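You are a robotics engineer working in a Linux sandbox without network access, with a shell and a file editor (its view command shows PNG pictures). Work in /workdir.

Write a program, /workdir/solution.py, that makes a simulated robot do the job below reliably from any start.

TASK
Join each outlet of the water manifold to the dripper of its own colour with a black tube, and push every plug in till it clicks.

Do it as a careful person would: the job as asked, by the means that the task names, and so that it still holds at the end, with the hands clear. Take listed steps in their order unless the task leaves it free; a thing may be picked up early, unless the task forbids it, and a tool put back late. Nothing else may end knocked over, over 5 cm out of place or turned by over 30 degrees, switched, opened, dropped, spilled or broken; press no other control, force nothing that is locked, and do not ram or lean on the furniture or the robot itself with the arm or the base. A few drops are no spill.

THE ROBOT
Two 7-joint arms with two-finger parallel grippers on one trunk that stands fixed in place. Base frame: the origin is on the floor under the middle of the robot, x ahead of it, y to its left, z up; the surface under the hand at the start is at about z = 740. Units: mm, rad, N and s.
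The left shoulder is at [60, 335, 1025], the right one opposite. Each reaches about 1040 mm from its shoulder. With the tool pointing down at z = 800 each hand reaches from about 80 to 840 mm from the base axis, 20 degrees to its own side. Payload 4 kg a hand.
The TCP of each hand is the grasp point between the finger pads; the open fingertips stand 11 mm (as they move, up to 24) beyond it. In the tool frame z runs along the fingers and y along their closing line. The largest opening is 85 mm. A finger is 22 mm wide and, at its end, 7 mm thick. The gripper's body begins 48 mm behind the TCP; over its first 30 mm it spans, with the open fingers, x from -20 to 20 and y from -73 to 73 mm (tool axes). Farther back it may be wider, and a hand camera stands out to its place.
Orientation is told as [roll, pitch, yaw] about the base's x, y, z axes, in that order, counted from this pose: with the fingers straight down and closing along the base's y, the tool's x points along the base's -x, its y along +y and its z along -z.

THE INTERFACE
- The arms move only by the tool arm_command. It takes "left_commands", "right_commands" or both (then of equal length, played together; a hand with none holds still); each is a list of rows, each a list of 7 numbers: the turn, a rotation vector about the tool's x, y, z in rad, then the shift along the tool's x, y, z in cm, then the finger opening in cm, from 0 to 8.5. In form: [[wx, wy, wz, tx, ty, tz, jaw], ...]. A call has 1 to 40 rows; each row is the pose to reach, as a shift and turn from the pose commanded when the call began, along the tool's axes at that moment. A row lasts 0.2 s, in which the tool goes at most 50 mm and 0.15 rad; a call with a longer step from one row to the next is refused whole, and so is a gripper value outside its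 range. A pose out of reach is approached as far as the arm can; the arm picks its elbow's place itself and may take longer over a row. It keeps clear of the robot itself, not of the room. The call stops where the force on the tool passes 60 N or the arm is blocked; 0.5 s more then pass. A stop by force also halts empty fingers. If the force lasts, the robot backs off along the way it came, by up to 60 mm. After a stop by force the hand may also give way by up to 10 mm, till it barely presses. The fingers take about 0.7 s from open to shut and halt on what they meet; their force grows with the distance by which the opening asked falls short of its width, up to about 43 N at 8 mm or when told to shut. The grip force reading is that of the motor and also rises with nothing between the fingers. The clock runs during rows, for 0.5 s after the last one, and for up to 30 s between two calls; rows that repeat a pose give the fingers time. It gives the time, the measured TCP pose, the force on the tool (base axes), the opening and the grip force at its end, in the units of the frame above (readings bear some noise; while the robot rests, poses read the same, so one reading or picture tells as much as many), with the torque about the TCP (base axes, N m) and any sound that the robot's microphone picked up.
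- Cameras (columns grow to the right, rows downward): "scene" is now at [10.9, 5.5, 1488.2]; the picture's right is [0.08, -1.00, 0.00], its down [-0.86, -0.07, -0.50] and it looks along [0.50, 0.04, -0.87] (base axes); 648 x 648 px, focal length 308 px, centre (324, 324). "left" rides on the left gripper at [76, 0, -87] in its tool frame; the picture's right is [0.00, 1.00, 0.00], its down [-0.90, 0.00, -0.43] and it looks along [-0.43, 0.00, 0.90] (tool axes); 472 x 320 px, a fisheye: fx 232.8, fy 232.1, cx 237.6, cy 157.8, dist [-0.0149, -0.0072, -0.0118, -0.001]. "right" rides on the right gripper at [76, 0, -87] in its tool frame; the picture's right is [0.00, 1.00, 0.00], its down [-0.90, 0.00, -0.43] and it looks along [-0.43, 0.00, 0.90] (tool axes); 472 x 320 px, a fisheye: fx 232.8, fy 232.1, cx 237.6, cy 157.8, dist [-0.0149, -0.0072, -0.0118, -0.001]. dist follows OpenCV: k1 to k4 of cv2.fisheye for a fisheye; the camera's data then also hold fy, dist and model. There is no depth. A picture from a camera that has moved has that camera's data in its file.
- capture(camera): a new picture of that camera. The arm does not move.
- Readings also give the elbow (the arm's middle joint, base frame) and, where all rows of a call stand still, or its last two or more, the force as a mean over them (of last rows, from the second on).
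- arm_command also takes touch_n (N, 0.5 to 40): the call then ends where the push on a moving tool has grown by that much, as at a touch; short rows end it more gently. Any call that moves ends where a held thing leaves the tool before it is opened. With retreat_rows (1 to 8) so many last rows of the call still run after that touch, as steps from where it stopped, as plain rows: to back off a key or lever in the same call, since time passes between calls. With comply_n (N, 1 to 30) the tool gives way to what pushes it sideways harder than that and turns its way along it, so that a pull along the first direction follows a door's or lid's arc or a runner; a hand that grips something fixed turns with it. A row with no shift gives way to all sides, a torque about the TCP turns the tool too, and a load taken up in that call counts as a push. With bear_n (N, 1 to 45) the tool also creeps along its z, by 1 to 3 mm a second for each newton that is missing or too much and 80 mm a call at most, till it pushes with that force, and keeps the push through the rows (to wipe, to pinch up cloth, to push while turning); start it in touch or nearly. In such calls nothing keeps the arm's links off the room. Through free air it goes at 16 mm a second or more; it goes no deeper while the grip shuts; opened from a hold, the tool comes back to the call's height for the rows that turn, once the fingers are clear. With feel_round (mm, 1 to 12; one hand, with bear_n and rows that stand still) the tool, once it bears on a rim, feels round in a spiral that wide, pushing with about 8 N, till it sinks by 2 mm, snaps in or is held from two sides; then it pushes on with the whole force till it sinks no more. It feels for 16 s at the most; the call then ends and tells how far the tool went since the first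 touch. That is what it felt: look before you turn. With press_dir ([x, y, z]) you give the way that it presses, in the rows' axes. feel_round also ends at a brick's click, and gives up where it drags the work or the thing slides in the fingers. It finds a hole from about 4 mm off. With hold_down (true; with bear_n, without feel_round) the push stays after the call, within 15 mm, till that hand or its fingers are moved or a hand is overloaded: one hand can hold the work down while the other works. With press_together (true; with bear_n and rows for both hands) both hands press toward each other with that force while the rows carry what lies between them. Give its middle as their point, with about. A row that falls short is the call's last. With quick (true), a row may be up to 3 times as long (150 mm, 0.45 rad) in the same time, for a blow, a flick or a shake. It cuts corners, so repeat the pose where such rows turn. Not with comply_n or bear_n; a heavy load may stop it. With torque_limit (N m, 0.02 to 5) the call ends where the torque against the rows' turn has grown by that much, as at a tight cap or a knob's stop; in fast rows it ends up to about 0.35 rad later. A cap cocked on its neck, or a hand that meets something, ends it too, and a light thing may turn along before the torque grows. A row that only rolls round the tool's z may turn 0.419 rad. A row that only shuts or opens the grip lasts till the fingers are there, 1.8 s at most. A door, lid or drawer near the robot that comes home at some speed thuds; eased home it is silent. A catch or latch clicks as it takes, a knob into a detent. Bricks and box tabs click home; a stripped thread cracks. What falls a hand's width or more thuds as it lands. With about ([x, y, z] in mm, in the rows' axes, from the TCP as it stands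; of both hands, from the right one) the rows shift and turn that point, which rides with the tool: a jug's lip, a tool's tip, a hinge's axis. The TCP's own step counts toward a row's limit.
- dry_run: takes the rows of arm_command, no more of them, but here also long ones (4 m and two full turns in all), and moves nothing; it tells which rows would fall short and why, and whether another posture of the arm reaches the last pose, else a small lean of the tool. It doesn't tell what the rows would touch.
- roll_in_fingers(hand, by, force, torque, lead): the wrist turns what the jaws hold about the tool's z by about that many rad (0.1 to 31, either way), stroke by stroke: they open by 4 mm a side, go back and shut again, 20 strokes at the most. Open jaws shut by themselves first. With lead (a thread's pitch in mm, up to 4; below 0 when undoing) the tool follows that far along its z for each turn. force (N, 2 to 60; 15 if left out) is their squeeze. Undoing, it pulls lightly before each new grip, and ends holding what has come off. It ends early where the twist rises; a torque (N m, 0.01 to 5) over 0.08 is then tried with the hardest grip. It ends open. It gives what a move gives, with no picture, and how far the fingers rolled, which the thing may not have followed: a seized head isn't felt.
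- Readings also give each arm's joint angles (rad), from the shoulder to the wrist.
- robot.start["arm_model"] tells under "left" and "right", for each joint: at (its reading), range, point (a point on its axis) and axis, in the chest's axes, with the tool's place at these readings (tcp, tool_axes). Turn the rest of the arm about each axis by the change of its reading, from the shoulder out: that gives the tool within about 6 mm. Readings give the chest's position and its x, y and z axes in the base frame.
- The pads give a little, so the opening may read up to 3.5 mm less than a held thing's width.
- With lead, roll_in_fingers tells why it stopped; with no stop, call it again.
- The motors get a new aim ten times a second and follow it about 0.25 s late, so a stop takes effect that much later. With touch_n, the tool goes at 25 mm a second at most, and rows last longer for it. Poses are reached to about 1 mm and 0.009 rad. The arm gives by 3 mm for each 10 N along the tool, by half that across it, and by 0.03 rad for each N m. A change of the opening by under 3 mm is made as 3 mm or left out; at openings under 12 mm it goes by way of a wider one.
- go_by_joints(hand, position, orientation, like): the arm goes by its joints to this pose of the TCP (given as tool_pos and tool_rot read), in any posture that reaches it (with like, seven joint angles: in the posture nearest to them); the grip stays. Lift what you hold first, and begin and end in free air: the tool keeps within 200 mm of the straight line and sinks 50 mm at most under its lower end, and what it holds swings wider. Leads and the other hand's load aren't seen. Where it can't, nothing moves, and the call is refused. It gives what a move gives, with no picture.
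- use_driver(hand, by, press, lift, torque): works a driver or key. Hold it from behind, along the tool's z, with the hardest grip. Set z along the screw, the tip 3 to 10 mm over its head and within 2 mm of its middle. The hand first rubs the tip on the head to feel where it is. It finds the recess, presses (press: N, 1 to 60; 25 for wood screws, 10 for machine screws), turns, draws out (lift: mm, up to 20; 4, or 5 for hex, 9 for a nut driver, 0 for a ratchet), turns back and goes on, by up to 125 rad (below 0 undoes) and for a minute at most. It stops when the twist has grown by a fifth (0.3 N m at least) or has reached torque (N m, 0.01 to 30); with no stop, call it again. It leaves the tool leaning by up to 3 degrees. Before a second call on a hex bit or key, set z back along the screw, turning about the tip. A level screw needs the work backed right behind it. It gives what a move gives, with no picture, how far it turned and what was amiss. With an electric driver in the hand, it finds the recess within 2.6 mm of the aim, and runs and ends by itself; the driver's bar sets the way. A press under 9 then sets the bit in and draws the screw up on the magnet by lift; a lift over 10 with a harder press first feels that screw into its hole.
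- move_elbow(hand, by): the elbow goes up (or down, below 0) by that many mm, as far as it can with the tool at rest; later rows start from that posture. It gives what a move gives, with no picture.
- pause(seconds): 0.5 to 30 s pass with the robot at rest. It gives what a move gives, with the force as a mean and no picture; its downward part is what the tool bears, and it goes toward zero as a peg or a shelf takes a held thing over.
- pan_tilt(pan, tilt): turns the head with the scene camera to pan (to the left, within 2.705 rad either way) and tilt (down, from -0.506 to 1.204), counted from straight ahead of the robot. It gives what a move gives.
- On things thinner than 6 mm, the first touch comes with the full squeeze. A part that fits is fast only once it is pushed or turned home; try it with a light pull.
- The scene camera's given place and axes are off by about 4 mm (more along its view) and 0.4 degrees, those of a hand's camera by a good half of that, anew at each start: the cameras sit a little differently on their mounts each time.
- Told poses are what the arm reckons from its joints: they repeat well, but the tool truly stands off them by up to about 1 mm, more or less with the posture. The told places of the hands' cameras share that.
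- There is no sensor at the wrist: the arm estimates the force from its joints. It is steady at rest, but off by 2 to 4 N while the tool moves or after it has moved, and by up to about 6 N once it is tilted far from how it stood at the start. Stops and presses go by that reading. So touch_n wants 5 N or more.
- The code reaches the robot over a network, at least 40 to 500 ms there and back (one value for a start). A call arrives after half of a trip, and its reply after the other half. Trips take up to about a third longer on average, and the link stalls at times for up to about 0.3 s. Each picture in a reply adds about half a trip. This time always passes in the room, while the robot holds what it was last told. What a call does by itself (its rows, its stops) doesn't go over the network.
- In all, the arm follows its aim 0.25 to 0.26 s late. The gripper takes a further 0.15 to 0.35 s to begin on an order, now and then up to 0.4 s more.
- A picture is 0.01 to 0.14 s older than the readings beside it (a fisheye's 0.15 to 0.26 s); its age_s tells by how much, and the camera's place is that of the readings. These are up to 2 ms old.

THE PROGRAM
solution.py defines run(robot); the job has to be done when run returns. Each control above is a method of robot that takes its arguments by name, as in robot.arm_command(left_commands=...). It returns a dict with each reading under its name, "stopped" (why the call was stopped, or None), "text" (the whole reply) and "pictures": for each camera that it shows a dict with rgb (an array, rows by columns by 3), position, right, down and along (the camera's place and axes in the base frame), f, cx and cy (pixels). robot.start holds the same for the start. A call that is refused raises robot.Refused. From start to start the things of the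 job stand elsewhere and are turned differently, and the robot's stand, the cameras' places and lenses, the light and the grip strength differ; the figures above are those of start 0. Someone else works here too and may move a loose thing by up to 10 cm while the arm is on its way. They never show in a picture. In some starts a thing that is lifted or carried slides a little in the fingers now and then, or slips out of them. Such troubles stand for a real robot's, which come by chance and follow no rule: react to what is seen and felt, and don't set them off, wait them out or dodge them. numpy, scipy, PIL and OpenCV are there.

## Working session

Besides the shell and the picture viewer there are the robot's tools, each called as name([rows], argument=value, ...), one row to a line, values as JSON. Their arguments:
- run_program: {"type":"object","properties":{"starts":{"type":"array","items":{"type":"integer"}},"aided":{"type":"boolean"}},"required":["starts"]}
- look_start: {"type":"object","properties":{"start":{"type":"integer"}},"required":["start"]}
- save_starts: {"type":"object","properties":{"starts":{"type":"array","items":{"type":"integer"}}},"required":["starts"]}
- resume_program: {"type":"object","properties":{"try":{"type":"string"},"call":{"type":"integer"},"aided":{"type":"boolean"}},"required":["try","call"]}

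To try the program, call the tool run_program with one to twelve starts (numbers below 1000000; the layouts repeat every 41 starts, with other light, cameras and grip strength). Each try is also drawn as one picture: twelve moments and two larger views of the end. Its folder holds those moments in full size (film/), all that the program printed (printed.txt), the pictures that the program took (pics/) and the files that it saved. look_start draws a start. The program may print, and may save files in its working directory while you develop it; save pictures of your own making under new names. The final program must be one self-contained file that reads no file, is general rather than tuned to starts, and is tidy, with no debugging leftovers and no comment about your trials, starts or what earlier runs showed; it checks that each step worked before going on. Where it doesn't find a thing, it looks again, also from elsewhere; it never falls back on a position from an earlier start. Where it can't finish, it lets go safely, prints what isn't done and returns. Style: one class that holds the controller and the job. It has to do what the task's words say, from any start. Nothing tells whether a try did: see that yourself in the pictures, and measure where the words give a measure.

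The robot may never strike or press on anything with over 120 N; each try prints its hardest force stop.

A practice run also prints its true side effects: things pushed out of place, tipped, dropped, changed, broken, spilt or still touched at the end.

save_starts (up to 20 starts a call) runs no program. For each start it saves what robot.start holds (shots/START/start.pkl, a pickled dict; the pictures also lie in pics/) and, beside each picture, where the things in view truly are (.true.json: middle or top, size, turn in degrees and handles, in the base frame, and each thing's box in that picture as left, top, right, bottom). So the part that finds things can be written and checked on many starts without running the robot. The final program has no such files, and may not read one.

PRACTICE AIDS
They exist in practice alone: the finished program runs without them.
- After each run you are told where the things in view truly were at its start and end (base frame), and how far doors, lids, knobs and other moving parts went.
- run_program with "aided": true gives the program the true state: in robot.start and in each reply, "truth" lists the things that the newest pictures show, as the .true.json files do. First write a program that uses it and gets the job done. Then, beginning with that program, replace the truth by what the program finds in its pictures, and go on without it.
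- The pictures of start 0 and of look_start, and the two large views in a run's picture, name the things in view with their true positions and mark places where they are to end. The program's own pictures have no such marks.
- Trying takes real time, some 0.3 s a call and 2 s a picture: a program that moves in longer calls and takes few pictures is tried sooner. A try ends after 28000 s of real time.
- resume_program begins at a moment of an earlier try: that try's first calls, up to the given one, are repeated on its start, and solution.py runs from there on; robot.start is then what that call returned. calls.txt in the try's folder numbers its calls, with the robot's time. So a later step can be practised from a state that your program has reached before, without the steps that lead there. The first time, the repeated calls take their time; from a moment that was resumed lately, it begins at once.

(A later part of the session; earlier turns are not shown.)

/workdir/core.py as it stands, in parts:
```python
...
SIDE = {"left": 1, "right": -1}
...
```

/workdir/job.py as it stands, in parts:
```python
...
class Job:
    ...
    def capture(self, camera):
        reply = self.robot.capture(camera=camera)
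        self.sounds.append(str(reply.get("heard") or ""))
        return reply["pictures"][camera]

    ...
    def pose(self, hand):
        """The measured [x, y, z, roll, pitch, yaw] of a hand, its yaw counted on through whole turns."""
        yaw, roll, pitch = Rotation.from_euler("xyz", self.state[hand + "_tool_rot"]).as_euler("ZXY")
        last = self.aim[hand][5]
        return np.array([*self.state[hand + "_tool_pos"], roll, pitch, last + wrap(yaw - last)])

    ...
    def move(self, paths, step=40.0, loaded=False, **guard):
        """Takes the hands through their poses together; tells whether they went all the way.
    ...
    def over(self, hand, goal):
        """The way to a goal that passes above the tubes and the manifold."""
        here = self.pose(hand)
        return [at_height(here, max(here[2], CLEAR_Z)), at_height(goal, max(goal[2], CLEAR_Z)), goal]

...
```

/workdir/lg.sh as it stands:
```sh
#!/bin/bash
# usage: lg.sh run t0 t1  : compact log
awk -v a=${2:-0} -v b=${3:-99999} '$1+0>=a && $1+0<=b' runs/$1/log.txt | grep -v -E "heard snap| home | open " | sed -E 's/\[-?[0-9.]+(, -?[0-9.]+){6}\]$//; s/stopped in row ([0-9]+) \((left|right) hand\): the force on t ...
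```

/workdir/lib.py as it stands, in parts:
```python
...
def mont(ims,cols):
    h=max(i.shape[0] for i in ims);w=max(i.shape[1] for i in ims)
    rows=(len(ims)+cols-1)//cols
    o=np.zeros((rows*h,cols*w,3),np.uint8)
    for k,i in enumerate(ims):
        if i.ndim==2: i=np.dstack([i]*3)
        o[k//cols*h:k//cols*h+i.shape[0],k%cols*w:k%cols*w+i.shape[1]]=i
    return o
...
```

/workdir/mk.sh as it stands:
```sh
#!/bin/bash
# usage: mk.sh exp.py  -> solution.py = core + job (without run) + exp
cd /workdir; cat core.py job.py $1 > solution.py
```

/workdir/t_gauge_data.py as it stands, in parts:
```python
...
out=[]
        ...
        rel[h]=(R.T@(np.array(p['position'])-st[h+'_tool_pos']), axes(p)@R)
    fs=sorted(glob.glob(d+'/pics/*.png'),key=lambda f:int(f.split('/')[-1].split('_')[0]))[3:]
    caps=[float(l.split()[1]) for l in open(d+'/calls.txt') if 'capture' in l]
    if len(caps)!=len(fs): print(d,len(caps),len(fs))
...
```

View /workdir/v/m.png

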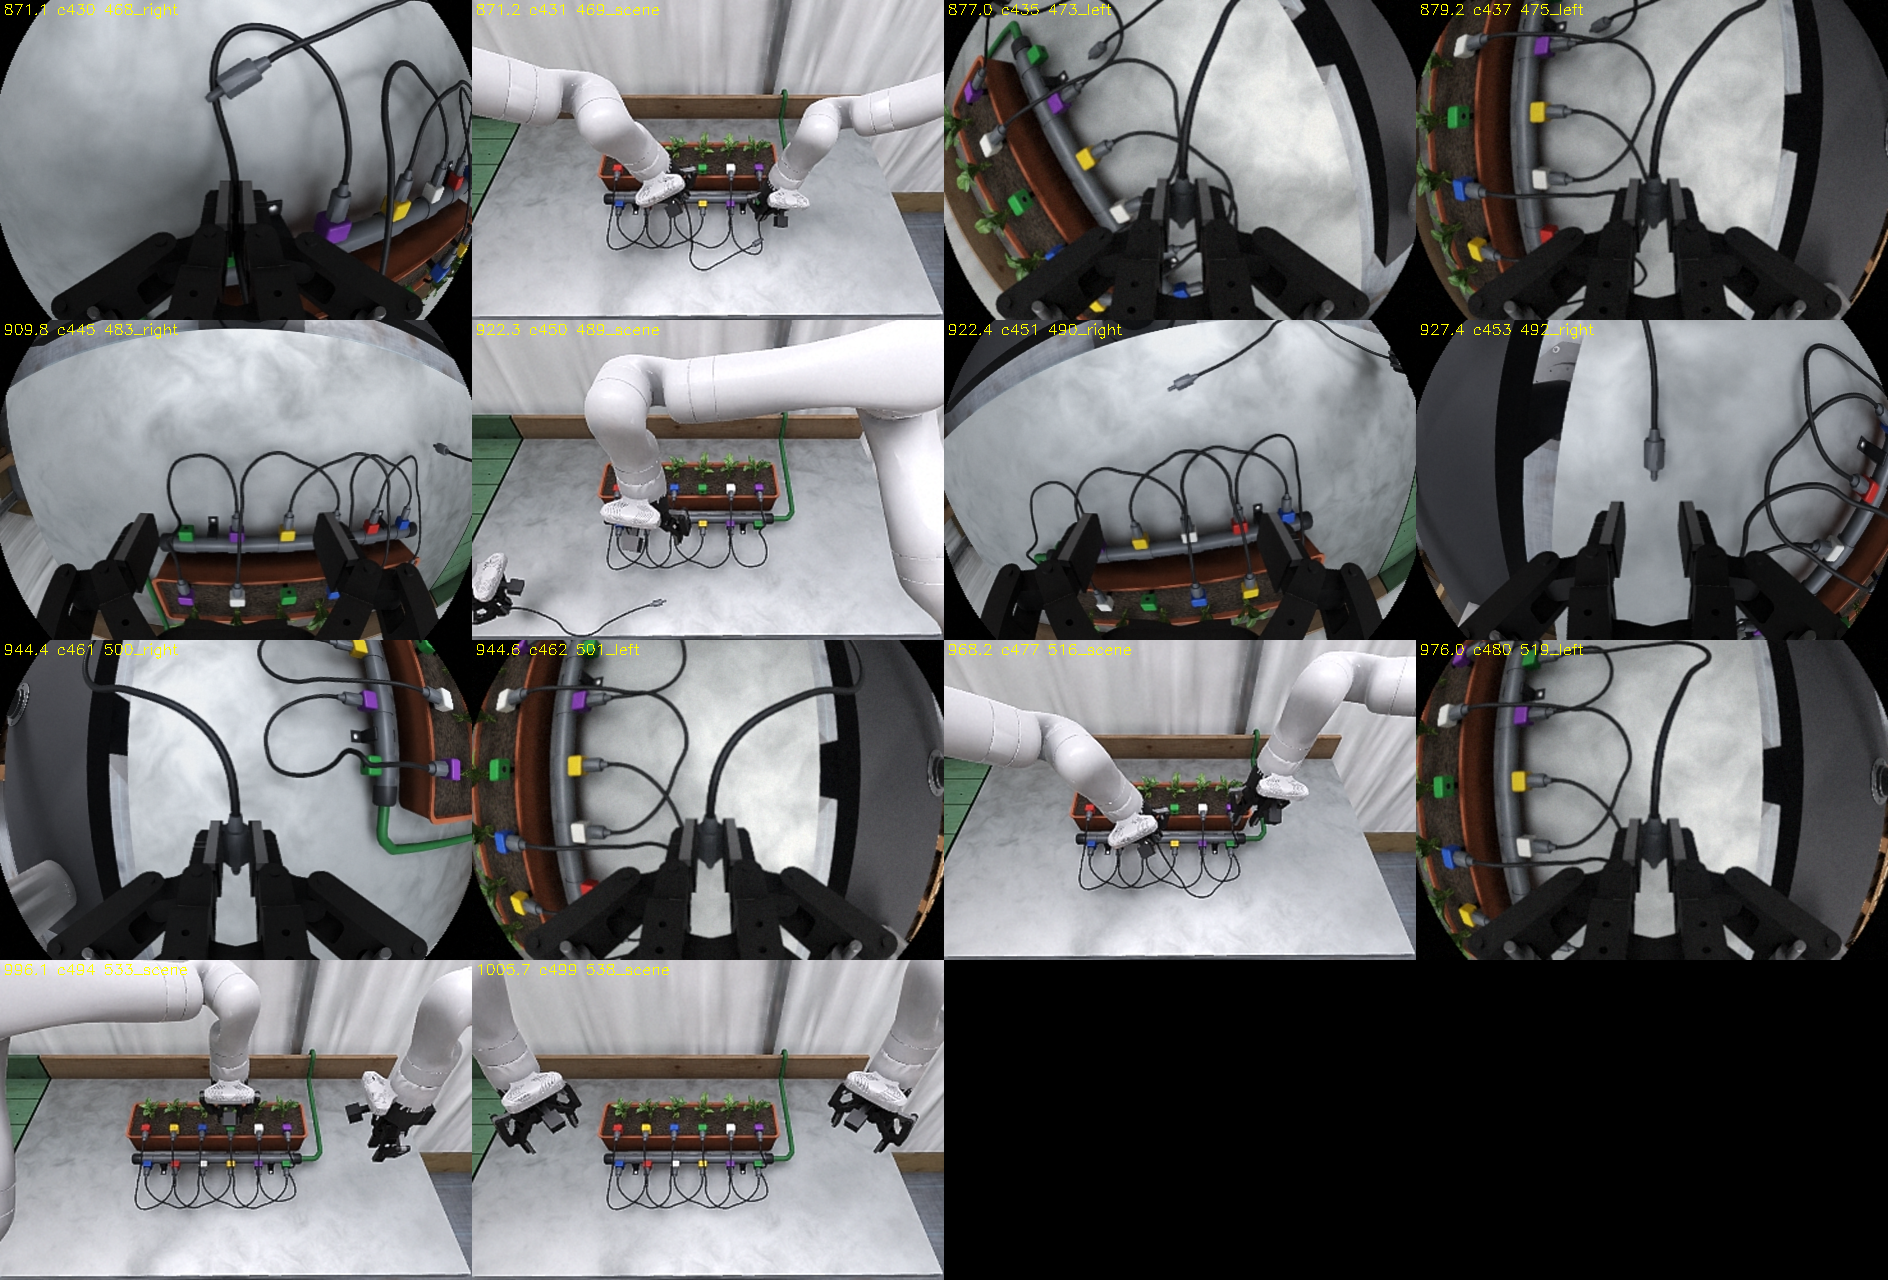

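```bash
cd /workdir && for r in 14 6 8 4; do echo == $r; grep -n -E "feel|unplug|put down|thud|pop" runs/029_start$r/log.txt | awk '{print $2,$3,$4}' | tr '\n' ';'; echo; done; ./lg.sh 029_start14 520 680 160 | grep -v -E "state|survey|spot|landed|taut"
```

```text
== 14
537.5 feel 45;539.7 feel 2;541.9 feel -10;549.0 feel -10;574.2 feel 14;581.0 feel -10;588.8 put down;
== 6
539.6 feel 45;541.8 feel 2;
== 8
295.4 unplug right;308.0 feel -45;309.7 heard pop;311.4 put down;397.6 feel -10;412.7 put down;550.1 feel 45;552.4 feel 2;554.6 feel -10;put down right;put down right;
== 4
391.4 feel 45;393.7 feel 2;396.1 feel -10;404.6 feel -10;414.0 put down;416.7 unplug right;431.6 heard pop;431.6 feel -45;526.6 put down;530.6 heard thud;715.8 unplug right;727.9 heard pop;727.9 feel -45;731.4 put down;882.4 unplug right;894.4 heard pop;894.4 feel -45;897.9 put down;put down left;heard thud ;put down left;unplug right (0,;heard pop ;feel -45 [-35.96,;
 520.0   push 7 [1.11,0.79,-0.94,-0.0,0.01,0.0] [-7.3,-1.8,-0.4] 15.7
 521.2   push 11 [2.01,0.39,-1.34,-0.0,0.01,0.0] [-11.2,-4.4,0.2] 15.7
 522.4   push 15 [4.41,0.19,-1.54,0.0,0.0,0.0] [-13.3,-4.1,0.6] 15.7
 523.6   push 19 [5.11,0.39,-1.44,0.0,0.01,0.0] [-17.4,-4.5,1.3] 15.7
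 524.8   push 23 [5.61,0.09,-1.34,-0.0,0.01,0.0] [-22.0,-4.6,1.2] 15.7
 526.0   push 27 [6.11,0.19,-1.84,-0.0,0.01,0.0] [-24.9,-4.7,0.7] 15.7
 527.2   push 31 [7.51,0.69,-3.14,-0.0,0.01,0.0] [-27.6,-3.7,-0.2] 15.1
 528.4   push 35 [7.91,0.79,-3.34,-0.0,0.01,0.0] [-30.2,-3.0,-0.2] 15.1
 529.6   push 39 [8.41,0.99,-3.44,-0.0,0.01,0.0] [-32.6,-0.9,1.2] 15.1
 531.2   short right [670.39,195.01,801.71,0.37,-0.19,-0.01] [-34.09,8.29,-12.51,-0.02,0.08,0.01] stopped in row 3 (right hand): the arm was blocked; the comman
 531.2   push 43 [8.91,0.99,-3.24,-0.01,0.02,0.0] [-2.4,2.0,0.3] 14.8
 535.3   short right [674.39,194.81,803.4,0.38,-0.2,-0.01] [-38.19,8.19,-14.5,-0.02,0.08,0.01] stopped in row 15 (right hand): the arm was blocked; the commande
 535.3   push 47 [8.81,0.69,-3.54,-0.0,0.01,0.0] [-1.8,1.7,0.2] 14.8
 537.5   feel 45 [11.71,1.59,-3.54,-0.04,0.08,0.01] [-35.6,-2.1,11.9] None
 539.7   feel 2 [10.71,1.19,-4.64,-0.0,0.01,0.01] [-2.5,0.5,2.4] None
 541.9   feel -10 [10.31,1.09,-4.74,0.0,-0.01,0.01] [10.8,6.8,-1.8] None
 546.8   push 3 [-3.27,0.34,-1.55,-0.0,0.01,-0.0] [3.1,0.8,-0.9] 14.8
 549.0   feel -10 [-3.37,0.34,-1.75,0.0,-0.0,-0.0] [10.5,4.1,-0.9] None
 557.0   gauge right [-8.24,0.0,16.07] -0.12 64.44
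 557.0   gauge left [-6.41,0.0,20.59] -0.13 8.6
 558.9   gauge right [-8.22,0.0,16.08] -0.13 64.42
 560.4   gauge right [-8.16,0.0,16.13] -0.13 65.48
 562.9   gauge right [-8.33,0.0,15.99] -0.13 65.18
 562.9 line up right (0,1) [619.57,202.26,790.55,0.4,-0.12,-0.0]
 574.2   feel 14 [0.13,2.94,6.95,-0.03,0.08,-0.04] [-1.4,1.1,-2.3] stopped in row 8 (right hand): it sank and bears again,or is held from two sides; the command
 575.2   push 3 [-0.97,1.8,-2.1,-0.0,0.0,0.0] [-5.2,0.9,-2.0] 14.8
 576.4   push 7 [-0.87,1.9,-1.9,-0.0,0.01,0.0] [-9.6,0.0,-1.0] 14.8
 577.6   push 11 [-0.87,2.1,-1.9,-0.01,0.01,0.0] [-14.4,-1.2,-0.8] 14.8
 578.8   push 15 [-0.57,2.4,-2.3,-0.0,0.01,0.0] [-18.0,0.0,-1.1] 14.8
 581.0   feel -10 [-23.27,1.04,8.75,0.0,-0.02,-0.0] [0.5,0.8,-0.9] None
 588.8   gauge right [-10.94,0.0,13.88] 0.14 19.51
 588.8   gauge left [-6.31,0.0,20.66] -0.12 6.12
 588.8 put down right [515.6,116.7,899.5,-0.0,0.35,-1.57] 14.8
 639.1 pick right [485.57,25.34,4.6] [[0.84,0.3,0.01]]
 643.9   grasp [0.14,-0.6,0.12,0.0,-0.0,-0.0] 15.7 [-0.3,0.9,0.1]
 652.5   short right [519.7,-65.3,920.0,0.0,0.0,-1.57] [-1.2,33.5,1.1,-0.0,0.02,-0.0] touch@5 [0.0,6.2,-1.2] 
 655.2   gauge right [-3.83,-0.0,21.1] -0.14 7.23
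 655.2   gauge left [-6.26,0.0,20.7] -0.13 7.19
 655.2 line up right (0,1) [620.03,202.09,793.05,0.36,-0.14,-0.0]
 666.0   push 3 [0.37,0.32,-0.95,-0.0,0.0,-0.0] [-4.7,-1.6,-1.2] 15.7
 667.1   push 7 [1.37,0.72,-1.15,-0.0,0.01,-0.0] [-9.3,-2.8,0.8] 15.7
 668.3   push 11 [1.97,0.52,-1.25,-0.0,0.01,-0.0] [-14.1,-4.9,2.5] 15.7
 669.5   push 15 [3.87,0.12,-1.55,0.0,0.0,0.0] [-15.2,-4.9,1.4] 15.7
 670.7   push 19 [4.77,-0.08,-1.55,0.0,0.01,0.0] [-20.0,-5.3,2.0] 15.7
 671.9   push 23 [5.07,0.12,-1.75,-0.0,0.01,0.0] [-22.3,-4.3,0.8] 15.7
 673.1   push 27 [6.07,0.62,-1.75,-0.0,0.01,-0.01] [-27.2,-5.5,0.8] 15.7
 674.2   push 31 [10.07,0.42,-2.05,0.0,0.01,0.0] [-23.6,-0.7,-2.3] 15.7
```

```bash
cd /workdir && F='state|survey|spot|landed|taut'; ./lg.sh 029_start6 505 545 150 | grep -v -E "$F"; echo; ./lg.sh 029_start8 255 420 170 | grep -v -E "$F"; echo;  ./lg.sh 029_start8 515 570 150 | grep -v -E "$F"
```

```text
 510.1   short left [284.9,-49.84,919.91,0.0,0.0,1.57] [0.1,-12.06,1.89,-0.0,0.0,-0.0] touch@22 [0.2,-4.8,-0.5] 
 513.1   gauge left [-8.96,0.0,15.89] -0.06 22.51
 513.1   gauge right [-4.84,-0.0,20.96] -0.08 21.57
 513.1 line up left (0,4) [465.81,-216.3,789.0,-0.2,-0.06,-0.0]
 523.4   push 3 [0.19,-0.37,0.9,0.0,0.0,-0.0] [-4.2,-0.9,0.9] 14.8
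 524.6   push 7 [0.49,-0.27,0.7,0.0,0.01,-0.0] [-10.2,1.8,4.1] 14.8
 525.9   push 11 [0.49,-0.37,0.6,0.0,0.0,0.0] [-14.0,2.9,3.9] 14.8
 527.1   push 15 [0.59,-0.17,0.7,0.0,0.01,-0.0] [-17.6,2.8,3.9] 14.8
 528.4   push 19 [4.59,0.73,0.1,0.0,0.0,-0.0] [-16.0,1.9,2.5] 14.8
 529.6   push 23 [5.49,0.33,0.2,0.0,0.01,-0.0] [-20.4,4.5,3.1] 14.8
 530.8   push 27 [6.09,0.33,-0.3,0.0,0.01,0.0] [-24.7,6.0,3.6] 14.8
 532.0   push 31 [6.19,0.33,-0.4,0.01,0.01,-0.0] [-28.3,5.4,3.1] 14.8
 533.2   push 35 [7.29,0.33,-0.3,-0.0,0.01,-0.0] [-31.2,5.7,1.2] 14.8
 534.5   push 39 [9.09,-0.17,-0.7,0.0,0.0,-0.0] [-35.3,5.2,-0.5] 14.8
 535.7   push 43 [10.29,0.13,-0.8,-0.0,0.01,-0.0] [-37.3,4.8,0.4] 14.8
 536.9   push 47 [11.49,0.23,-0.7,-0.0,0.01,-0.0] [-38.6,4.7,-0.4] 14.8
 539.6   feel 45 [19.39,0.53,0.6,-0.0,0.03,0.01] [-1.4,0.5,3.4] stopped in row 8 (left hand): the arm was blocked (hand on something outside); the com
 541.8   feel 2 [19.39,0.53,0.6,-0.0,0.03,0.0] [-1.7,0.2,3.1] None

 257.1   gauge right [-4.88,0.0,19.08] -0.01 27.04
 257.1   gauge left [-4.49,-0.0,19.42] 0.03 52.84
 259.1   gauge right [-4.47,-0.0,19.4] -0.02 5.93
 259.1   gauge left [-4.45,-0.0,19.44] -0.03 20.7
 259.1 line up right (0,3) [520.04,-146.92,792.92,0.2,-0.02,0.0]
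 270.2   push 3 [2.46,-0.08,0.48,-0.0,0.01,0.0] [-2.8,-1.6,-1.7] 14.8
 271.5   push 7 [3.56,0.12,-0.22,-0.0,0.01,0.0] [-8.3,-1.7,-1.0] 14.8
 272.7   push 11 [4.86,0.22,-0.92,-0.0,0.01,-0.0] [-11.2,-0.8,0.5] 14.8
 274.0   push 15 [6.16,0.42,-1.12,0.0,0.01,-0.0] [-14.5,-2.0,1.6] 14.8
 275.3   push 19 [6.86,0.22,-0.92,0.0,0.01,0.01] [-18.6,0.0,0.0] 14.8
 276.5   push 23 [7.96,0.62,-0.82,-0.01,0.01,-0.0] [-24.5,-0.3,0.3] 14.8
 277.8   push 27 [10.06,0.32,-1.22,-0.0,0.0,0.01] [-27.3,-0.4,0.7] 14.8
 279.1   push 31 [12.46,0.42,-0.82,0.0,0.01,-0.0] [-30.2,0.0,0.0] 14.8
 291.9   gauge left [-3.99,-0.0,19.8] 0.03 36.11
 293.8   gauge left [-4.98,0.0,19.05] 0.65 46.35
 295.4   gauge left [-4.55,0.0,19.37] 0.32 19.52
 295.4 unplug right (0,3)
 295.4 line up right (0,3) [538.88,-146.8,792.33,0.2,0.0,0.0]
 308.0   feel -45 [-5.38,-0.8,4.27,0.01,-0.06,-0.01] [35.8,1.2,-7.4] None
 309.7 heard pop
 311.4 put down left [503.6,63.6,919.1,-0.35,0.32,0.3] 15.2
 362.3 pick left [367.96,-12.42,1.27] [[-0.1,0.19,-0.01]]
 367.3   grasp [0.11,0.58,-0.3,0.0,0.0,0.0] 15.2 [-0.1,-0.7,0.0]
 374.3   short left [326.16,50.05,920.15,0.0,0.0,1.57] [-0.36,-17.85,0.65,-0.0,0.0,-0.0] touch@21 [0.2,-4.9,-0.9] 
 377.8   gauge right [-8.6,0.0,15.88] -0.05 63.13
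 377.8   gauge left [-4.45,0.0,18.37] 0.03 51.36
 380.1   gauge right [-8.52,0.0,15.95] -0.05 56.23
 380.1   gauge left [-4.59,0.0,18.27] 0.0 52.62
 382.0   gauge right [-8.93,0.0,15.65] -0.06 68.65
 382.0   gauge left [-4.29,-0.0,18.5] -0.01 13.53
 385.1   gauge right [-8.73,0.0,15.79] -0.06 45.02
 385.1 line up right (0,3) [519.88,-146.8,792.33,0.2,0.0,0.0]
 395.4   push 3 [-6.18,1.1,-3.53,-0.0,0.02,0.01] [-15.9,1.1,-3.9] 14.8
 397.6   feel -10 [-37.48,-0.5,0.17,-0.0,0.0,0.01] [-0.9,-1.3,-2.0] None
 405.5   gauge right [-10.85,0.0,14.15] 0.25 65.95
 405.5   gauge left [-4.47,0.0,18.35] 0.02 49.34
 407.8   gauge right [-11.05,0.0,13.97] 0.29 64.66
 407.8   gauge left [-4.71,0.0,18.18] 0.01 50.32
 409.7   gauge right [-11.05,0.0,13.98] 0.24 56.08
 409.7   gauge left [-4.31,0.0,18.48] -0.01 14.9
 412.7   gauge right [-11.61,0.0,13.53] 0.6 42.09
 412.7 put down right [413.0,-197.6,900.1,-0.0,0.5,-1.3] 14.8

 518.6   gauge left [-4.87,0.0,18.05] 0.6 52.99
 520.6   gauge left [-5.13,0.0,17.86] 0.63 47.53
 522.2   gauge left [-4.44,0.0,18.38] 0.13 19.34
 523.9 line up left (1,1) [592.88,9.69,862.8,-0.04,0.13,0.0]
 533.4   push 3 [2.52,-0.19,-0.4,-0.0,0.01,-0.0] [-1.9,-1.1,0.0] 14.8
 534.7   push 7 [3.12,-0.39,0.3,0.0,0.01,0.0] [-9.0,0.8,1.5] 14.8
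 535.9   push 11 [4.02,-0.59,0.8,0.0,0.01,-0.0] [-15.7,2.3,3.9] 14.8
 537.2   push 15 [6.72,-0.29,1.9,-0.0,0.01,0.0] [-16.0,2.6,3.4] 14.8
 538.5   push 19 [7.92,-0.39,1.4,0.01,0.0,-0.0] [-21.8,3.9,5.2] 14.8
 539.7   push 23 [8.12,-0.39,1.4,0.01,0.01,-0.01] [-28.6,4.7,5.2] 14.8
 541.0   push 27 [8.42,-0.39,1.4,0.0,0.02,-0.0] [-33.2,3.9,6.4] 14.8
 542.2   push 31 [8.52,-0.29,1.3,0.0,0.01,-0.0] [-35.5,1.6,5.9] 14.8
 543.5   push 35 [8.82,-0.19,1.1,-0.0,0.02,-0.01] [-36.6,-0.1,3.1] 14.8
 544.8   push 39 [9.22,-0.29,1.0,0.01,0.02,-0.01] [-38.6,-1.5,2.0] 14.8
 546.0   push 43 [9.42,-0.29,0.8,0.01,0.01,-0.0] [-40.4,-3.9,2.3] 14.8
 547.3   push 47 [10.32,-0.19,0.6,0.0,0.01,-0.01] [-40.4,-5.8,2.4] 14.8
 550.1   feel 45 [11.42,-0.19,0.5,0.0,0.03,-0.0] [-4.2,-1.0,1.9] stopped in row 8 (left hand): the arm was blocked; the commanded pose is now the meas
 552.4   feel 2 [11.42,-0.19,0.5,0.0,0.03,-0.0] [-2.2,-1.4,3.0] None
 554.6   feel -10 [11.02,-0.09,0.4,0.0,0.02,-0.0] [8.8,-4.7,-1.9] None
 560.1   push 3 [0.27,0.06,-0.3,0.0,0.0,-0.0] [5.3,-2.1,-1.0] 14.8
 561.4   push 7 [0.37,-0.04,-0.1,0.0,0.01,-0.0] [-3.0,0.1,-0.5] 14.8
 562.6   push 11 [0.47,-0.24,-0.1,0.0,0.01,-0.0] [-9.5,1.7,1.5] 14.8
 563.9   push 15 [0.57,-0.44,-0.2,0.0,0.01,-0.0] [-16.9,4.3,3.3] 14.8
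 565.2   push 19 [0.67,-0.64,-0.2,0.0,0.01,-0.0] [-23.4,4.1,4.8] 14.8
 566.4   push 23 [4.87,-0.34,-1.9,-0.0,0.01,0.0] [-20.6,1.3,-0.2] 14.8
```

```bash
cd /workdir && F='state|survey|spot|landed|taut'; ./lg.sh 029_start4 340 740 190 | grep -v -E "$F" | grep -v -E "push (3|7|11|15) "
```

```text
 346.8   push 19 [6.8,-0.37,-0.0,0.0,0.01,0.0] [-18.6,-2.3,2.4] 14.8
 348.2   push 23 [10.8,-0.17,-0.2,0.0,-0.0,0.0] [-16.9,-2.7,1.7] 14.8
 361.8   gauge left [-5.69,0.0,18.84] -0.33 20.36
 363.8 line up left (1,1) [584.37,59.06,860.02,0.0,-0.33,-0.0]
 379.4   push 19 [8.93,0.06,-0.32,0.0,0.01,-0.0] [-20.6,2.9,4.2] 14.8
 380.8   push 23 [9.73,0.16,-0.52,0.0,0.01,0.0] [-24.9,3.6,5.2] 14.8
 382.2   push 27 [9.83,0.16,-0.42,0.0,0.01,-0.0] [-31.2,4.7,4.6] 14.8
 383.5   push 31 [9.93,0.16,-0.42,0.0,0.01,-0.0] [-38.2,5.2,4.6] 14.8
 384.9   push 35 [9.93,0.16,-0.42,-0.0,0.01,0.0] [-43.0,5.2,5.3] 14.8
 386.3   push 39 [10.13,0.16,-0.32,-0.01,0.02,0.01] [-44.1,7.1,4.9] 14.8
 387.6   push 43 [10.23,0.16,-0.42,-0.01,0.02,0.01] [-44.9,7.5,4.1] 14.8
 389.0   push 47 [10.33,-0.14,-0.42,-0.01,0.02,0.01] [-45.4,9.8,3.6] 14.8
 391.4   feel 45 [10.33,-0.14,-0.42,-0.01,0.02,0.02] [-45.1,9.8,3.7] None
 393.7   feel 2 [10.13,0.96,-2.22,-0.0,-0.05,-0.02] [-0.7,-9.6,-13.4] None
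 396.1   feel -10 [10.03,1.06,-2.42,-0.01,-0.06,-0.02] [10.5,-12.7,-16.2] None
 404.6   feel -10 [-22.99,5.17,9.9,0.01,-0.01,0.01] [-0.7,-0.9,1.6] None
 414.0 put down left [414.2,98.3,900.4,0.0,0.35,1.57] 0.0
 416.7 unplug right (0,3)
 419.3 line up right (0,3) [539.46,-96.56,792.33,0.2,0.0,-0.0]
 431.6 heard pop
 431.6   feel -45 [-36.76,-0.77,0.27,-0.0,0.0,0.0] [0.8,-2.6,1.2] None
 450.9   short right [391.05,-96.5,1140.0,0.0,0.0,-1.57] [-11.05,0.8,-50.5,0.0,-0.0,0.33] touch@15[3.8,2.0,-3.6] 
 450.9 hooked 1.0
 499.1   short right [391.05,191.8,1140.0,0.0,0.0,-1.57] [-0.05,-3.6,-36.2,0.01,-0.02,-0.32] touch@5 [4.4,-4.3,-4.8] 
 499.1 hooked -1.0
 501.6   short left [420.0,300.0,980.0,0.0,0.0,1.57] [-0.4,23.4,0.1,-0.0,-0.0,0.0] None [-0.5,1.2,1.5] 
 523.0   short right [484.05,-510.87,790.0,0.0,0.0,-1.57] [-86.85,261.57,77.3,0.02,0.02,-0.08] touch@13[3.5,5.2,-1.4] 
 526.6   short right [391.05,-249.3,1140.0,0.0,0.0,-1.57] [-3.45,6.1,-244.2,0.02,0.02,-0.08] touch@2 [5.5,4.4,-1.1] 
 526.6 put down right [387.6,-243.2,895.8,0.02,0.02,-1.65] 14.8
 528.4   short right [463.33,-384.68,785.0,0.0,0.0,-1.57] [-69.03,133.98,105.5,0.03,0.04,-0.07] touch@1 [6.3,9.8,1.1] 
 530.6 heard thud
 548.1 pick right [386.84,-145.18,4.55] []
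 567.0 pick right [327.65,-131.02,3.27] [[-0.34,-0.23,-0.01]]
 572.4   grasp [0.32,0.08,-0.2,-0.0,0.0,-0.0] 14.8 [0.8,-1.4,0.9]
 614.2 pick left [340.09,-137.41,1.26] [[0.08,-0.08,0.0]]
 619.8   grasp [0.04,0.25,-0.2,-0.01,0.0,0.0] 15.2 [0.4,-1.4,0.1]
 627.5   short left [326.29,-69.87,920.12,0.0,-0.0,1.57] [0.21,-5.93,0.88,0.0,0.01,-0.0] touch@22 [0.8,-1.9,2.2] 
 631.8   gauge right [-5.92,0.0,18.06] 0.07 6.65
 631.8   gauge left [-3.7,-0.0,19.29] 0.0 4.77
 631.8 line up right (0,3) [520.88,-96.47,792.08,0.2,0.07,-0.0]
 648.4   push 19 [8.12,-0.01,-0.98,-0.0,0.01,0.0] [-15.3,-2.5,1.1] 14.8
 649.8   push 23 [9.92,0.09,-1.08,0.0,0.01,-0.0] [-17.8,-0.9,0.3] 14.8
 651.2   push 27 [12.92,-0.21,-1.08,0.0,0.01,0.0] [-20.1,-0.5,2.8] 14.8
 664.4   gauge left [-4.17,0.0,18.95] 0.01 16.52
 666.4 line up left (1,1) [591.9,59.04,863.0,0.0,0.01,-0.0]
 674.0   short left [591.9,59.04,863.0,0.0,0.01,-0.0] [-0.8,-0.04,11.4,0.0,-0.01,-0.0] touch@9w [-0.8,-2.6,3.6] 
 683.3   gauge left [-4.0,0.0,19.07] 0.02 15.14
 685.3 line up left (1,1) [592.23,59.04,863.16,0.0,0.02,-0.0]
 693.1   short left [592.23,59.04,863.16,0.0,0.02,-0.0] [0.57,-0.24,11.44,-0.0,-0.01,0.0] touch@10 [0.6,-0.6,1.4] 
 702.3   gauge left [-3.96,0.0,19.1] 0.02 10.5
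 704.3 line up left (1,1) [592.25,59.04,863.18,0.0,0.02,-0.0]
 711.9   short left [592.25,59.04,863.18,0.0,0.02,-0.0] [-0.35,-0.14,11.32,-0.01,-0.01,0.0] touch@9w [-1.0,-0.6,2.0] 
 715.8 unplug right (0,3)
 715.8 line up right (0,3) [539.46,-96.56,792.33,0.2,0.0,-0.0]
 727.9 heard pop
 727.9   feel -45 [-36.26,0.43,0.67,-0.01,-0.0,-0.0] [3.1,-1.1,-0.3] None
 731.4 put down left [499.3,111.4,918.5,-0.34,0.02,0.3] 14.8
```

```bash
cd /workdir && cat > gv.py <<'P'
"""gv.py RUN t0 t1 [RUN t0 t1 ...] : crops of hand pictures"""
import sys,glob
from lib import *
a=sys.argv[1:]; ims=[]
for r,t0,t1 in zip(a[::3],a[1::3],a[2::3]):
    d='runs/'+r
    T=[float(l.split()[1]) for l in open(d+'/calls.txt') if 'capture' in l]
    fs=sorted([f for f in glob.glob(d+'/pics/*.png') if not f.split('/')[-1].startswith('000')],key=lambda f:int(f.split('/')[-1].split('_')[0]))
    T=T[-len(fs):]
    for t,f in zip(T,fs):
        if float(t0)<=t<=float(t1) and 'scene' not in f:
            im=cv2.imread(f)[110:270,178:298]
            im=cv2.resize(np.clip(255*(im/255.)**0.7,0,255).astype(np.uint8),None,fx=2.2,fy=2.2,interpolation=cv2.INTER_CUBIC)
            cv2.putText(im,f'{r[9:]} {t} '+f.split('_')[-1][0],(3,14),0,.5,(0,255,255)); ims.append(im)
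print(len(ims)); cv2.imwrite('v/m.png',mont(ims[:21],min(7,len(ims))))
P
python3 gv.py 029_start8 258 260 029_start8 291 296 029_start8 377 386 029_start8 518 523 029_start4 320 363 029_start6 512 514; ./lg.sh 029_start6 420 512 150;  ./lg.sh 029_start4 300 380 150
```

```text
20
 423.3   push 3 [0.78,-0.51,-0.09,0.0,-0.0,-0.0] [-3.2,-0.7,2.0] 14.8
 424.5   push 7 [0.88,-0.51,0.01,-0.0,0.01,0.0] [-8.7,2.7,2.6] 14.8
 425.7   push 11 [0.98,-0.41,0.21,0.0,0.01,0.0] [-15.1,4.4,3.1] 14.8
 426.9   push 15 [1.08,-0.31,0.11,0.0,0.01,-0.0] [-20.9,6.5,3.0] 14.8
 428.2   push 19 [5.38,0.49,0.01,0.0,0.01,-0.0] [-20.5,5.3,3.7] 14.8
 429.4   push 23 [5.98,0.59,0.21,0.0,0.01,0.0] [-24.4,5.1,2.6] 14.8
 430.7   push 27 [10.18,0.59,0.41,0.0,0.01,-0.0] [-25.0,4.9,1.9] 14.8
 434.9 state ['left','right'] [] []
 434.9 state [] [] []
 439.4 survey [(292,-247,3.4),(294,-288,3.6),(389,-386,3.9),(374,-425,4.1),(370,247,3.9),(373,205,4.1)]
 453.0 pick right [291.8,-246.75,3.22] [[-1.52,-0.24,0.0]]
 457.6   grasp [-0.05,-0.01,0.32,-0.0,-0.0,-0.0] 14.8 [0.3,1.2,0.2]
 473.6 state [] ['right'] []
 478.8 spot [315.6,-130.0] 73.12 curl 30.0
 492.0 landed [([361.79,-159.28,0.8],286,0.0,1.1)]
 497.0 pick left [361.79,-159.28,0.8] [[0.63,-6.92,-0.2]]
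 502.1   grasp [-0.47,-0.61,-0.2,-0.0,0.0,0.0] 14.8 [0.7,-3.8,0.9]
 510.1   short left [284.9,-49.84,919.91,0.0,0.0,1.57] [0.1,-12.06,1.89,-0.0,0.0,-0.0] touch@22 [0.2,-4.8,-0.5] 
 510.1   taut True 369.9 [0.2,-4.8,-0.5] [0.4,3.6,0.1]
 511.6 state [] ['left','right'] []
 306.0 landed [([323.41,100.67,1.89],289,0.0,0.7),([340.72,45.33,2.92],231,258.0,6.5)]
 313.1 pick left [323.41,100.67,1.89] [[0.1,1.79,0.07]]
 318.4   grasp [0.1,-0.04,0.6,0.0,0.0,0.01] 14.8 [-1.6,0.4,1.6]
 326.2   short left [438.93,221.2,919.91,0.0,-0.0,1.57] [-0.23,-8.5,0.19,0.0,0.01,0.0] touch@22 [-1.4,-3.2,0.2] 
 326.2   taut True 372.4 [-1.4,-3.2,0.2] [2.1,2.8,0.6]
 327.9 state [] ['left','right'] []
 329.5   gauge right [-4.22,0.0,19.73] -0.01 5.79
 329.5   gauge left [-5.77,0.0,18.78] -0.32 17.82
 329.5 line up right (0,3) [521.1,-96.72,793.3,0.2,-0.01,-0.0]
 341.3   push 3 [1.9,0.73,-0.4,-0.0,0.0,-0.0] [-0.8,-4.5,1.7] 14.8
 342.6   push 7 [3.1,0.03,-0.2,-0.0,0.01,0.0] [-6.6,-2.4,1.7] 14.8
 344.0   push 11 [5.2,-0.07,-0.2,-0.0,0.0,0.0] [-10.9,-1.4,2.6] 14.8
 345.4   push 15 [6.2,0.03,-0.2,-0.0,0.01,0.0] [-14.9,-2.4,1.6] 14.8
 346.8   push 19 [6.8,-0.37,-0.0,0.0,0.01,0.0] [-18.6,-2.3,2.4] 14.8
 348.2   push 23 [10.8,-0.17,-0.2,0.0,-0.0,0.0] [-16.9,-2.7,1.7] 14.8
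 353.1 state ['right'] ['left'] []
 361.8   gauge left [-5.69,0.0,18.84] -0.33 20.36
 363.8 line up left (1,1) [584.37,59.06,860.02,0.0,-0.33,-0.0]
 373.9   push 3 [2.93,-0.34,0.48,0.0,-0.0,-0.0] [-0.8,0.1,2.5] 14.8
 375.4   push 7 [5.23,-0.34,0.28,-0.0,0.01,-0.0] [-6.2,-1.3,0.7] 14.8
 376.7   push 11 [7.33,0.26,-0.02,0.0,0.01,0.0] [-10.4,3.1,2.3] 14.8
 378.1   push 15 [7.93,-0.04,-0.32,0.0,0.0,-0.0] [-14.9,3.5,2.6] 14.8
 379.4   push 19 [8.93,0.06,-0.32,0.0,0.01,-0.0] [-20.6,2.9,4.2] 14.8
```

View /workdir/v/m.png

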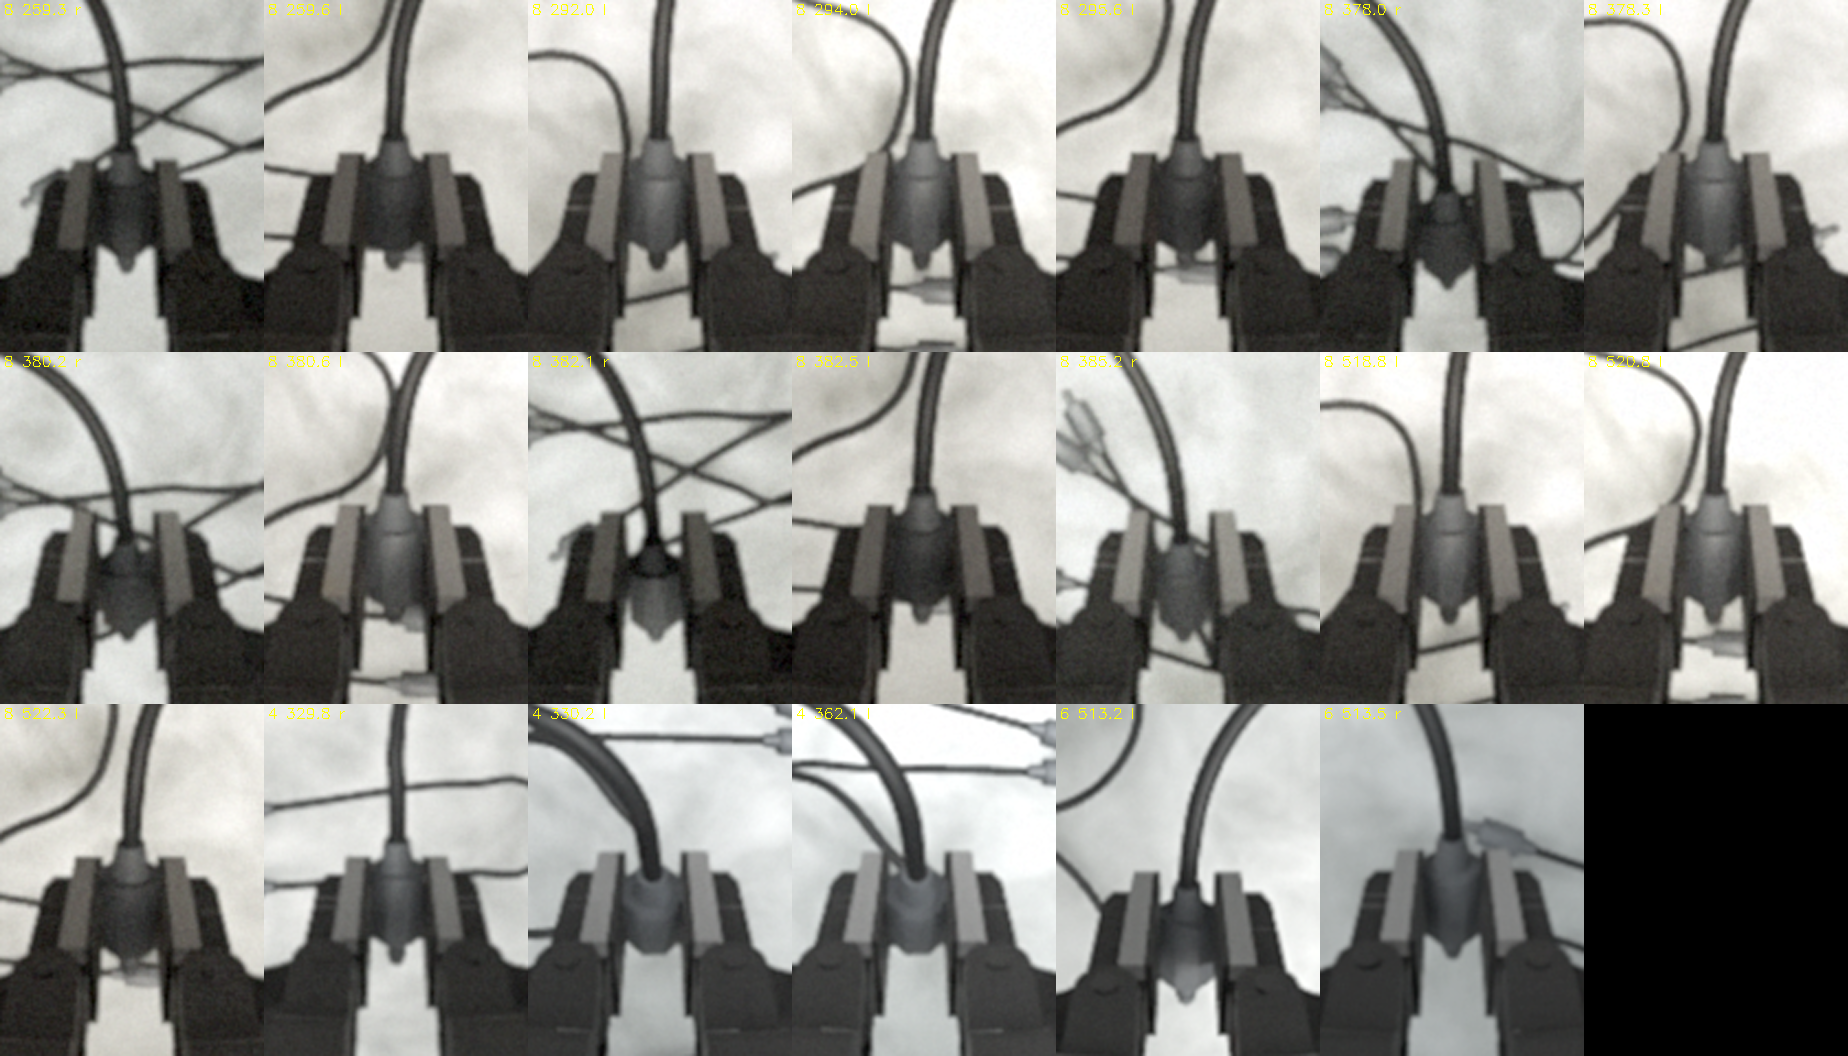

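```bash
cd /workdir && cat > exp.py <<'P'


def run(robot):
    j = Job(robot)
    for h in SIDE: j.aim[h] = j.pose(h)
    for p in ([400, -150, 860, 0, -0.3, 0], [450, -200, 830, 0, 0, -1.57], [480, -230, 830, 0, 0.0, -1.57]):
        j.move({"right": j.over("right", np.array(p, float))}); j.capture("right")
P
./mk.sh exp.py; tail -2 runs/029_start24/calls.txt | cut -c1-100; cat t_gauge_data.py
```

```text
498 1005.7 s go_by_joints
499 1005.7 s capture
import glob,re,pickle,sys
from lib import *
exec(open('core.py').read())
out=[]
for d in sorted(glob.glob('runs/022_start*')):
    s=int(d.split('start')[1])
    st=pickle.load(open(f'shots/{s}/start.pkl','rb'))
    rel={}
    for h in SIDE:
        p=st['pictures'][h]; R=Rot.from_euler('xyz',st[h+'_tool_rot']).as_matrix()@DOWN
        rel[h]=(R.T@(np.array(p['position'])-st[h+'_tool_pos']), axes(p)@R)
    fs=sorted(glob.glob(d+'/pics/*.png'),key=lambda f:int(f.split('/')[-1].split('_')[0]))[3:]
    caps=[float(l.split()[1]) for l in open(d+'/calls.txt') if 'capture' in l]
    if len(caps)!=len(fs): print(d,len(caps),len(fs))
    P=[(f.split('_')[-1][:-4],f,t) for f,t in zip(fs,caps)]
    place=rough_place(remount(load(P[0][1][:-4]),np.zeros(6)))
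    place,mounts,_,_=calibrate([(h,load(f[:-4])) for h,f,_ in P[1:7]],place)
    seq=None
    for l in open(d+'/log.txt'):
        m=re.match(r'\s*([\d.]+)\s+gauge (left|right)',l)
        if not m:
            if 'short' not in l: seq=None
            continue
        t=float(m[1]);h=m[2]
        c=[f for hh,f,tt in P if hh==h and t-0.05<=tt<t+1.5]
        if not c: continue
        p=load(c[0][:-4]); v=remount(p,mounts[h])
        R=axes(p).T@rel[h][1]; tcp=p['position']-R@rel[h][0]
        v=dict(v,eye=(v['eye']-tcp)@R,axes=v['axes']@R)
        if seq is None: seq=[]; out.append((s,t,h,seq))
        seq.append(v)
pickle.dump(out,open('gauge.pkl','wb'));print(len(out))
```

resume_program(try="029_start24", call=499)

```text
start 24: the program ran to its end; ended at 1016 s after 6 calls; force stops 1, the hardest at 82 N; side effects: none; picture: runs/030_start24/film.png
truly, at the start (base frame, mm): drip tube middle [397.0, 356.0, 743.0]; tube plug middle [292.0, 363.0, 747.0], turned -82.0 degrees; tube plug middle [297.0, 321.0, 747.0], turned -82.0 degrees; drip tube middle [453.0, 161.0, 743.0]; tube plug middle [363.0, 215.0, 747.0], turned -109.0 degrees; tube plug middle [349.0, 176.0, 747.0], turned -109.0 degrees; drip tube middle [495.0, 90.0, 743.0]; tube plug middle [395.0, 122.0, 747.0], turned -96.0 degrees; tube plug middle [391.0, 80.0, 747.0], turned -96.0 degrees; drip tube middle [411.0, -15.0, 743.0]; tube plug middle [328.0, 50.0, 747.0], turned -117.0 degrees; tube plug middle [309.0, 13.0, 747.0], turned -117.0 degrees; drip tube middle [497.0, -99.0, 743.0]; tube plug middle [399.0, -60.0, 747.0], turned -100.0 degrees; tube plug middle [393.0, -98.0, 747.0], turned -103.0 degrees; drip tube middle [388.0, -233.0, 743.0]
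truly, at the end (base frame, mm): drip tube middle [441.0, -47.0, 792.0]; tube plug middle [492.0, -144.0, 774.0], turned 88.0 degrees; tube plug middle [565.0, 7.0, 844.0], turned 90.0 degrees; drip tube middle [445.0, 136.0, 787.0]; tube plug middle [565.0, 83.0, 844.0], turned 89.0 degrees; tube plug middle [495.0, 235.0, 774.0], turned 91.0 degrees; drip tube middle [444.0, -16.0, 790.0]; tube plug middle [565.0, -69.0, 844.0], turned 89.0 degrees; tube plug middle [495.0, 83.0, 774.0], turned 91.0 degrees; drip tube middle [449.0, 222.0, 779.0]; tube plug middle [565.0, 235.0, 844.0], turned 90.0 degrees; tube plug middle [495.0, 159.0, 774.0], turned 90.0 degrees; drip tube middle [469.0, -135.0, 774.0]; tube plug middle [495.0, -69.0, 774.0], turned 90.0 degrees; tube plug middle [562.0, -145.0, 844.0], turned 91.0 degrees; drip tube middle [441.0, 102.0, 795.0]
```

```bash
cd /workdir && python3 - <<'P'
from lib import *
import glob
fs=sorted(glob.glob('runs/030_start24/pics/*right.png'))[-3:]
cv2.imwrite('v/m.png',mont([cv2.resize(cv2.imread(f)[40:280,100:380],None,fx=2.2,fy=2.2,interpolation=cv2.INTER_CUBIC) for f in fs],3))
P
sed -i 's/022_start/029_start/; s/gauge.pkl/gauge2.pkl/' t_gauge_data.py
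python3 - <<'P'
s=open('/workdir/t_gauge_data.py').read()
s=s.replace("    seq=None\n    for l","    seq={}; pitch={}\n    for l").replace("if 'short' not in l: seq=None","if 'short' not in l: seq={}")
s=s.replace("""        if seq is None: seq=[]; out.append((s,t,h,seq))
        seq.append(v)""","""        if h not in seq: seq[h]=[]; out.append((s,t,h,seq[h]))
        seq[h].append(v)""")
open('/workdir/t_gauge_data.py','w').write(s)
P
ls shots | tr '\n' ' '; python3 t_gauge_data.py
```

```text
0 1 10 11 12 13 14 15 16 17 18 19 2 20 21 22 23 24 25 26 27 28 3 4 5 6 7 8 9 178
```

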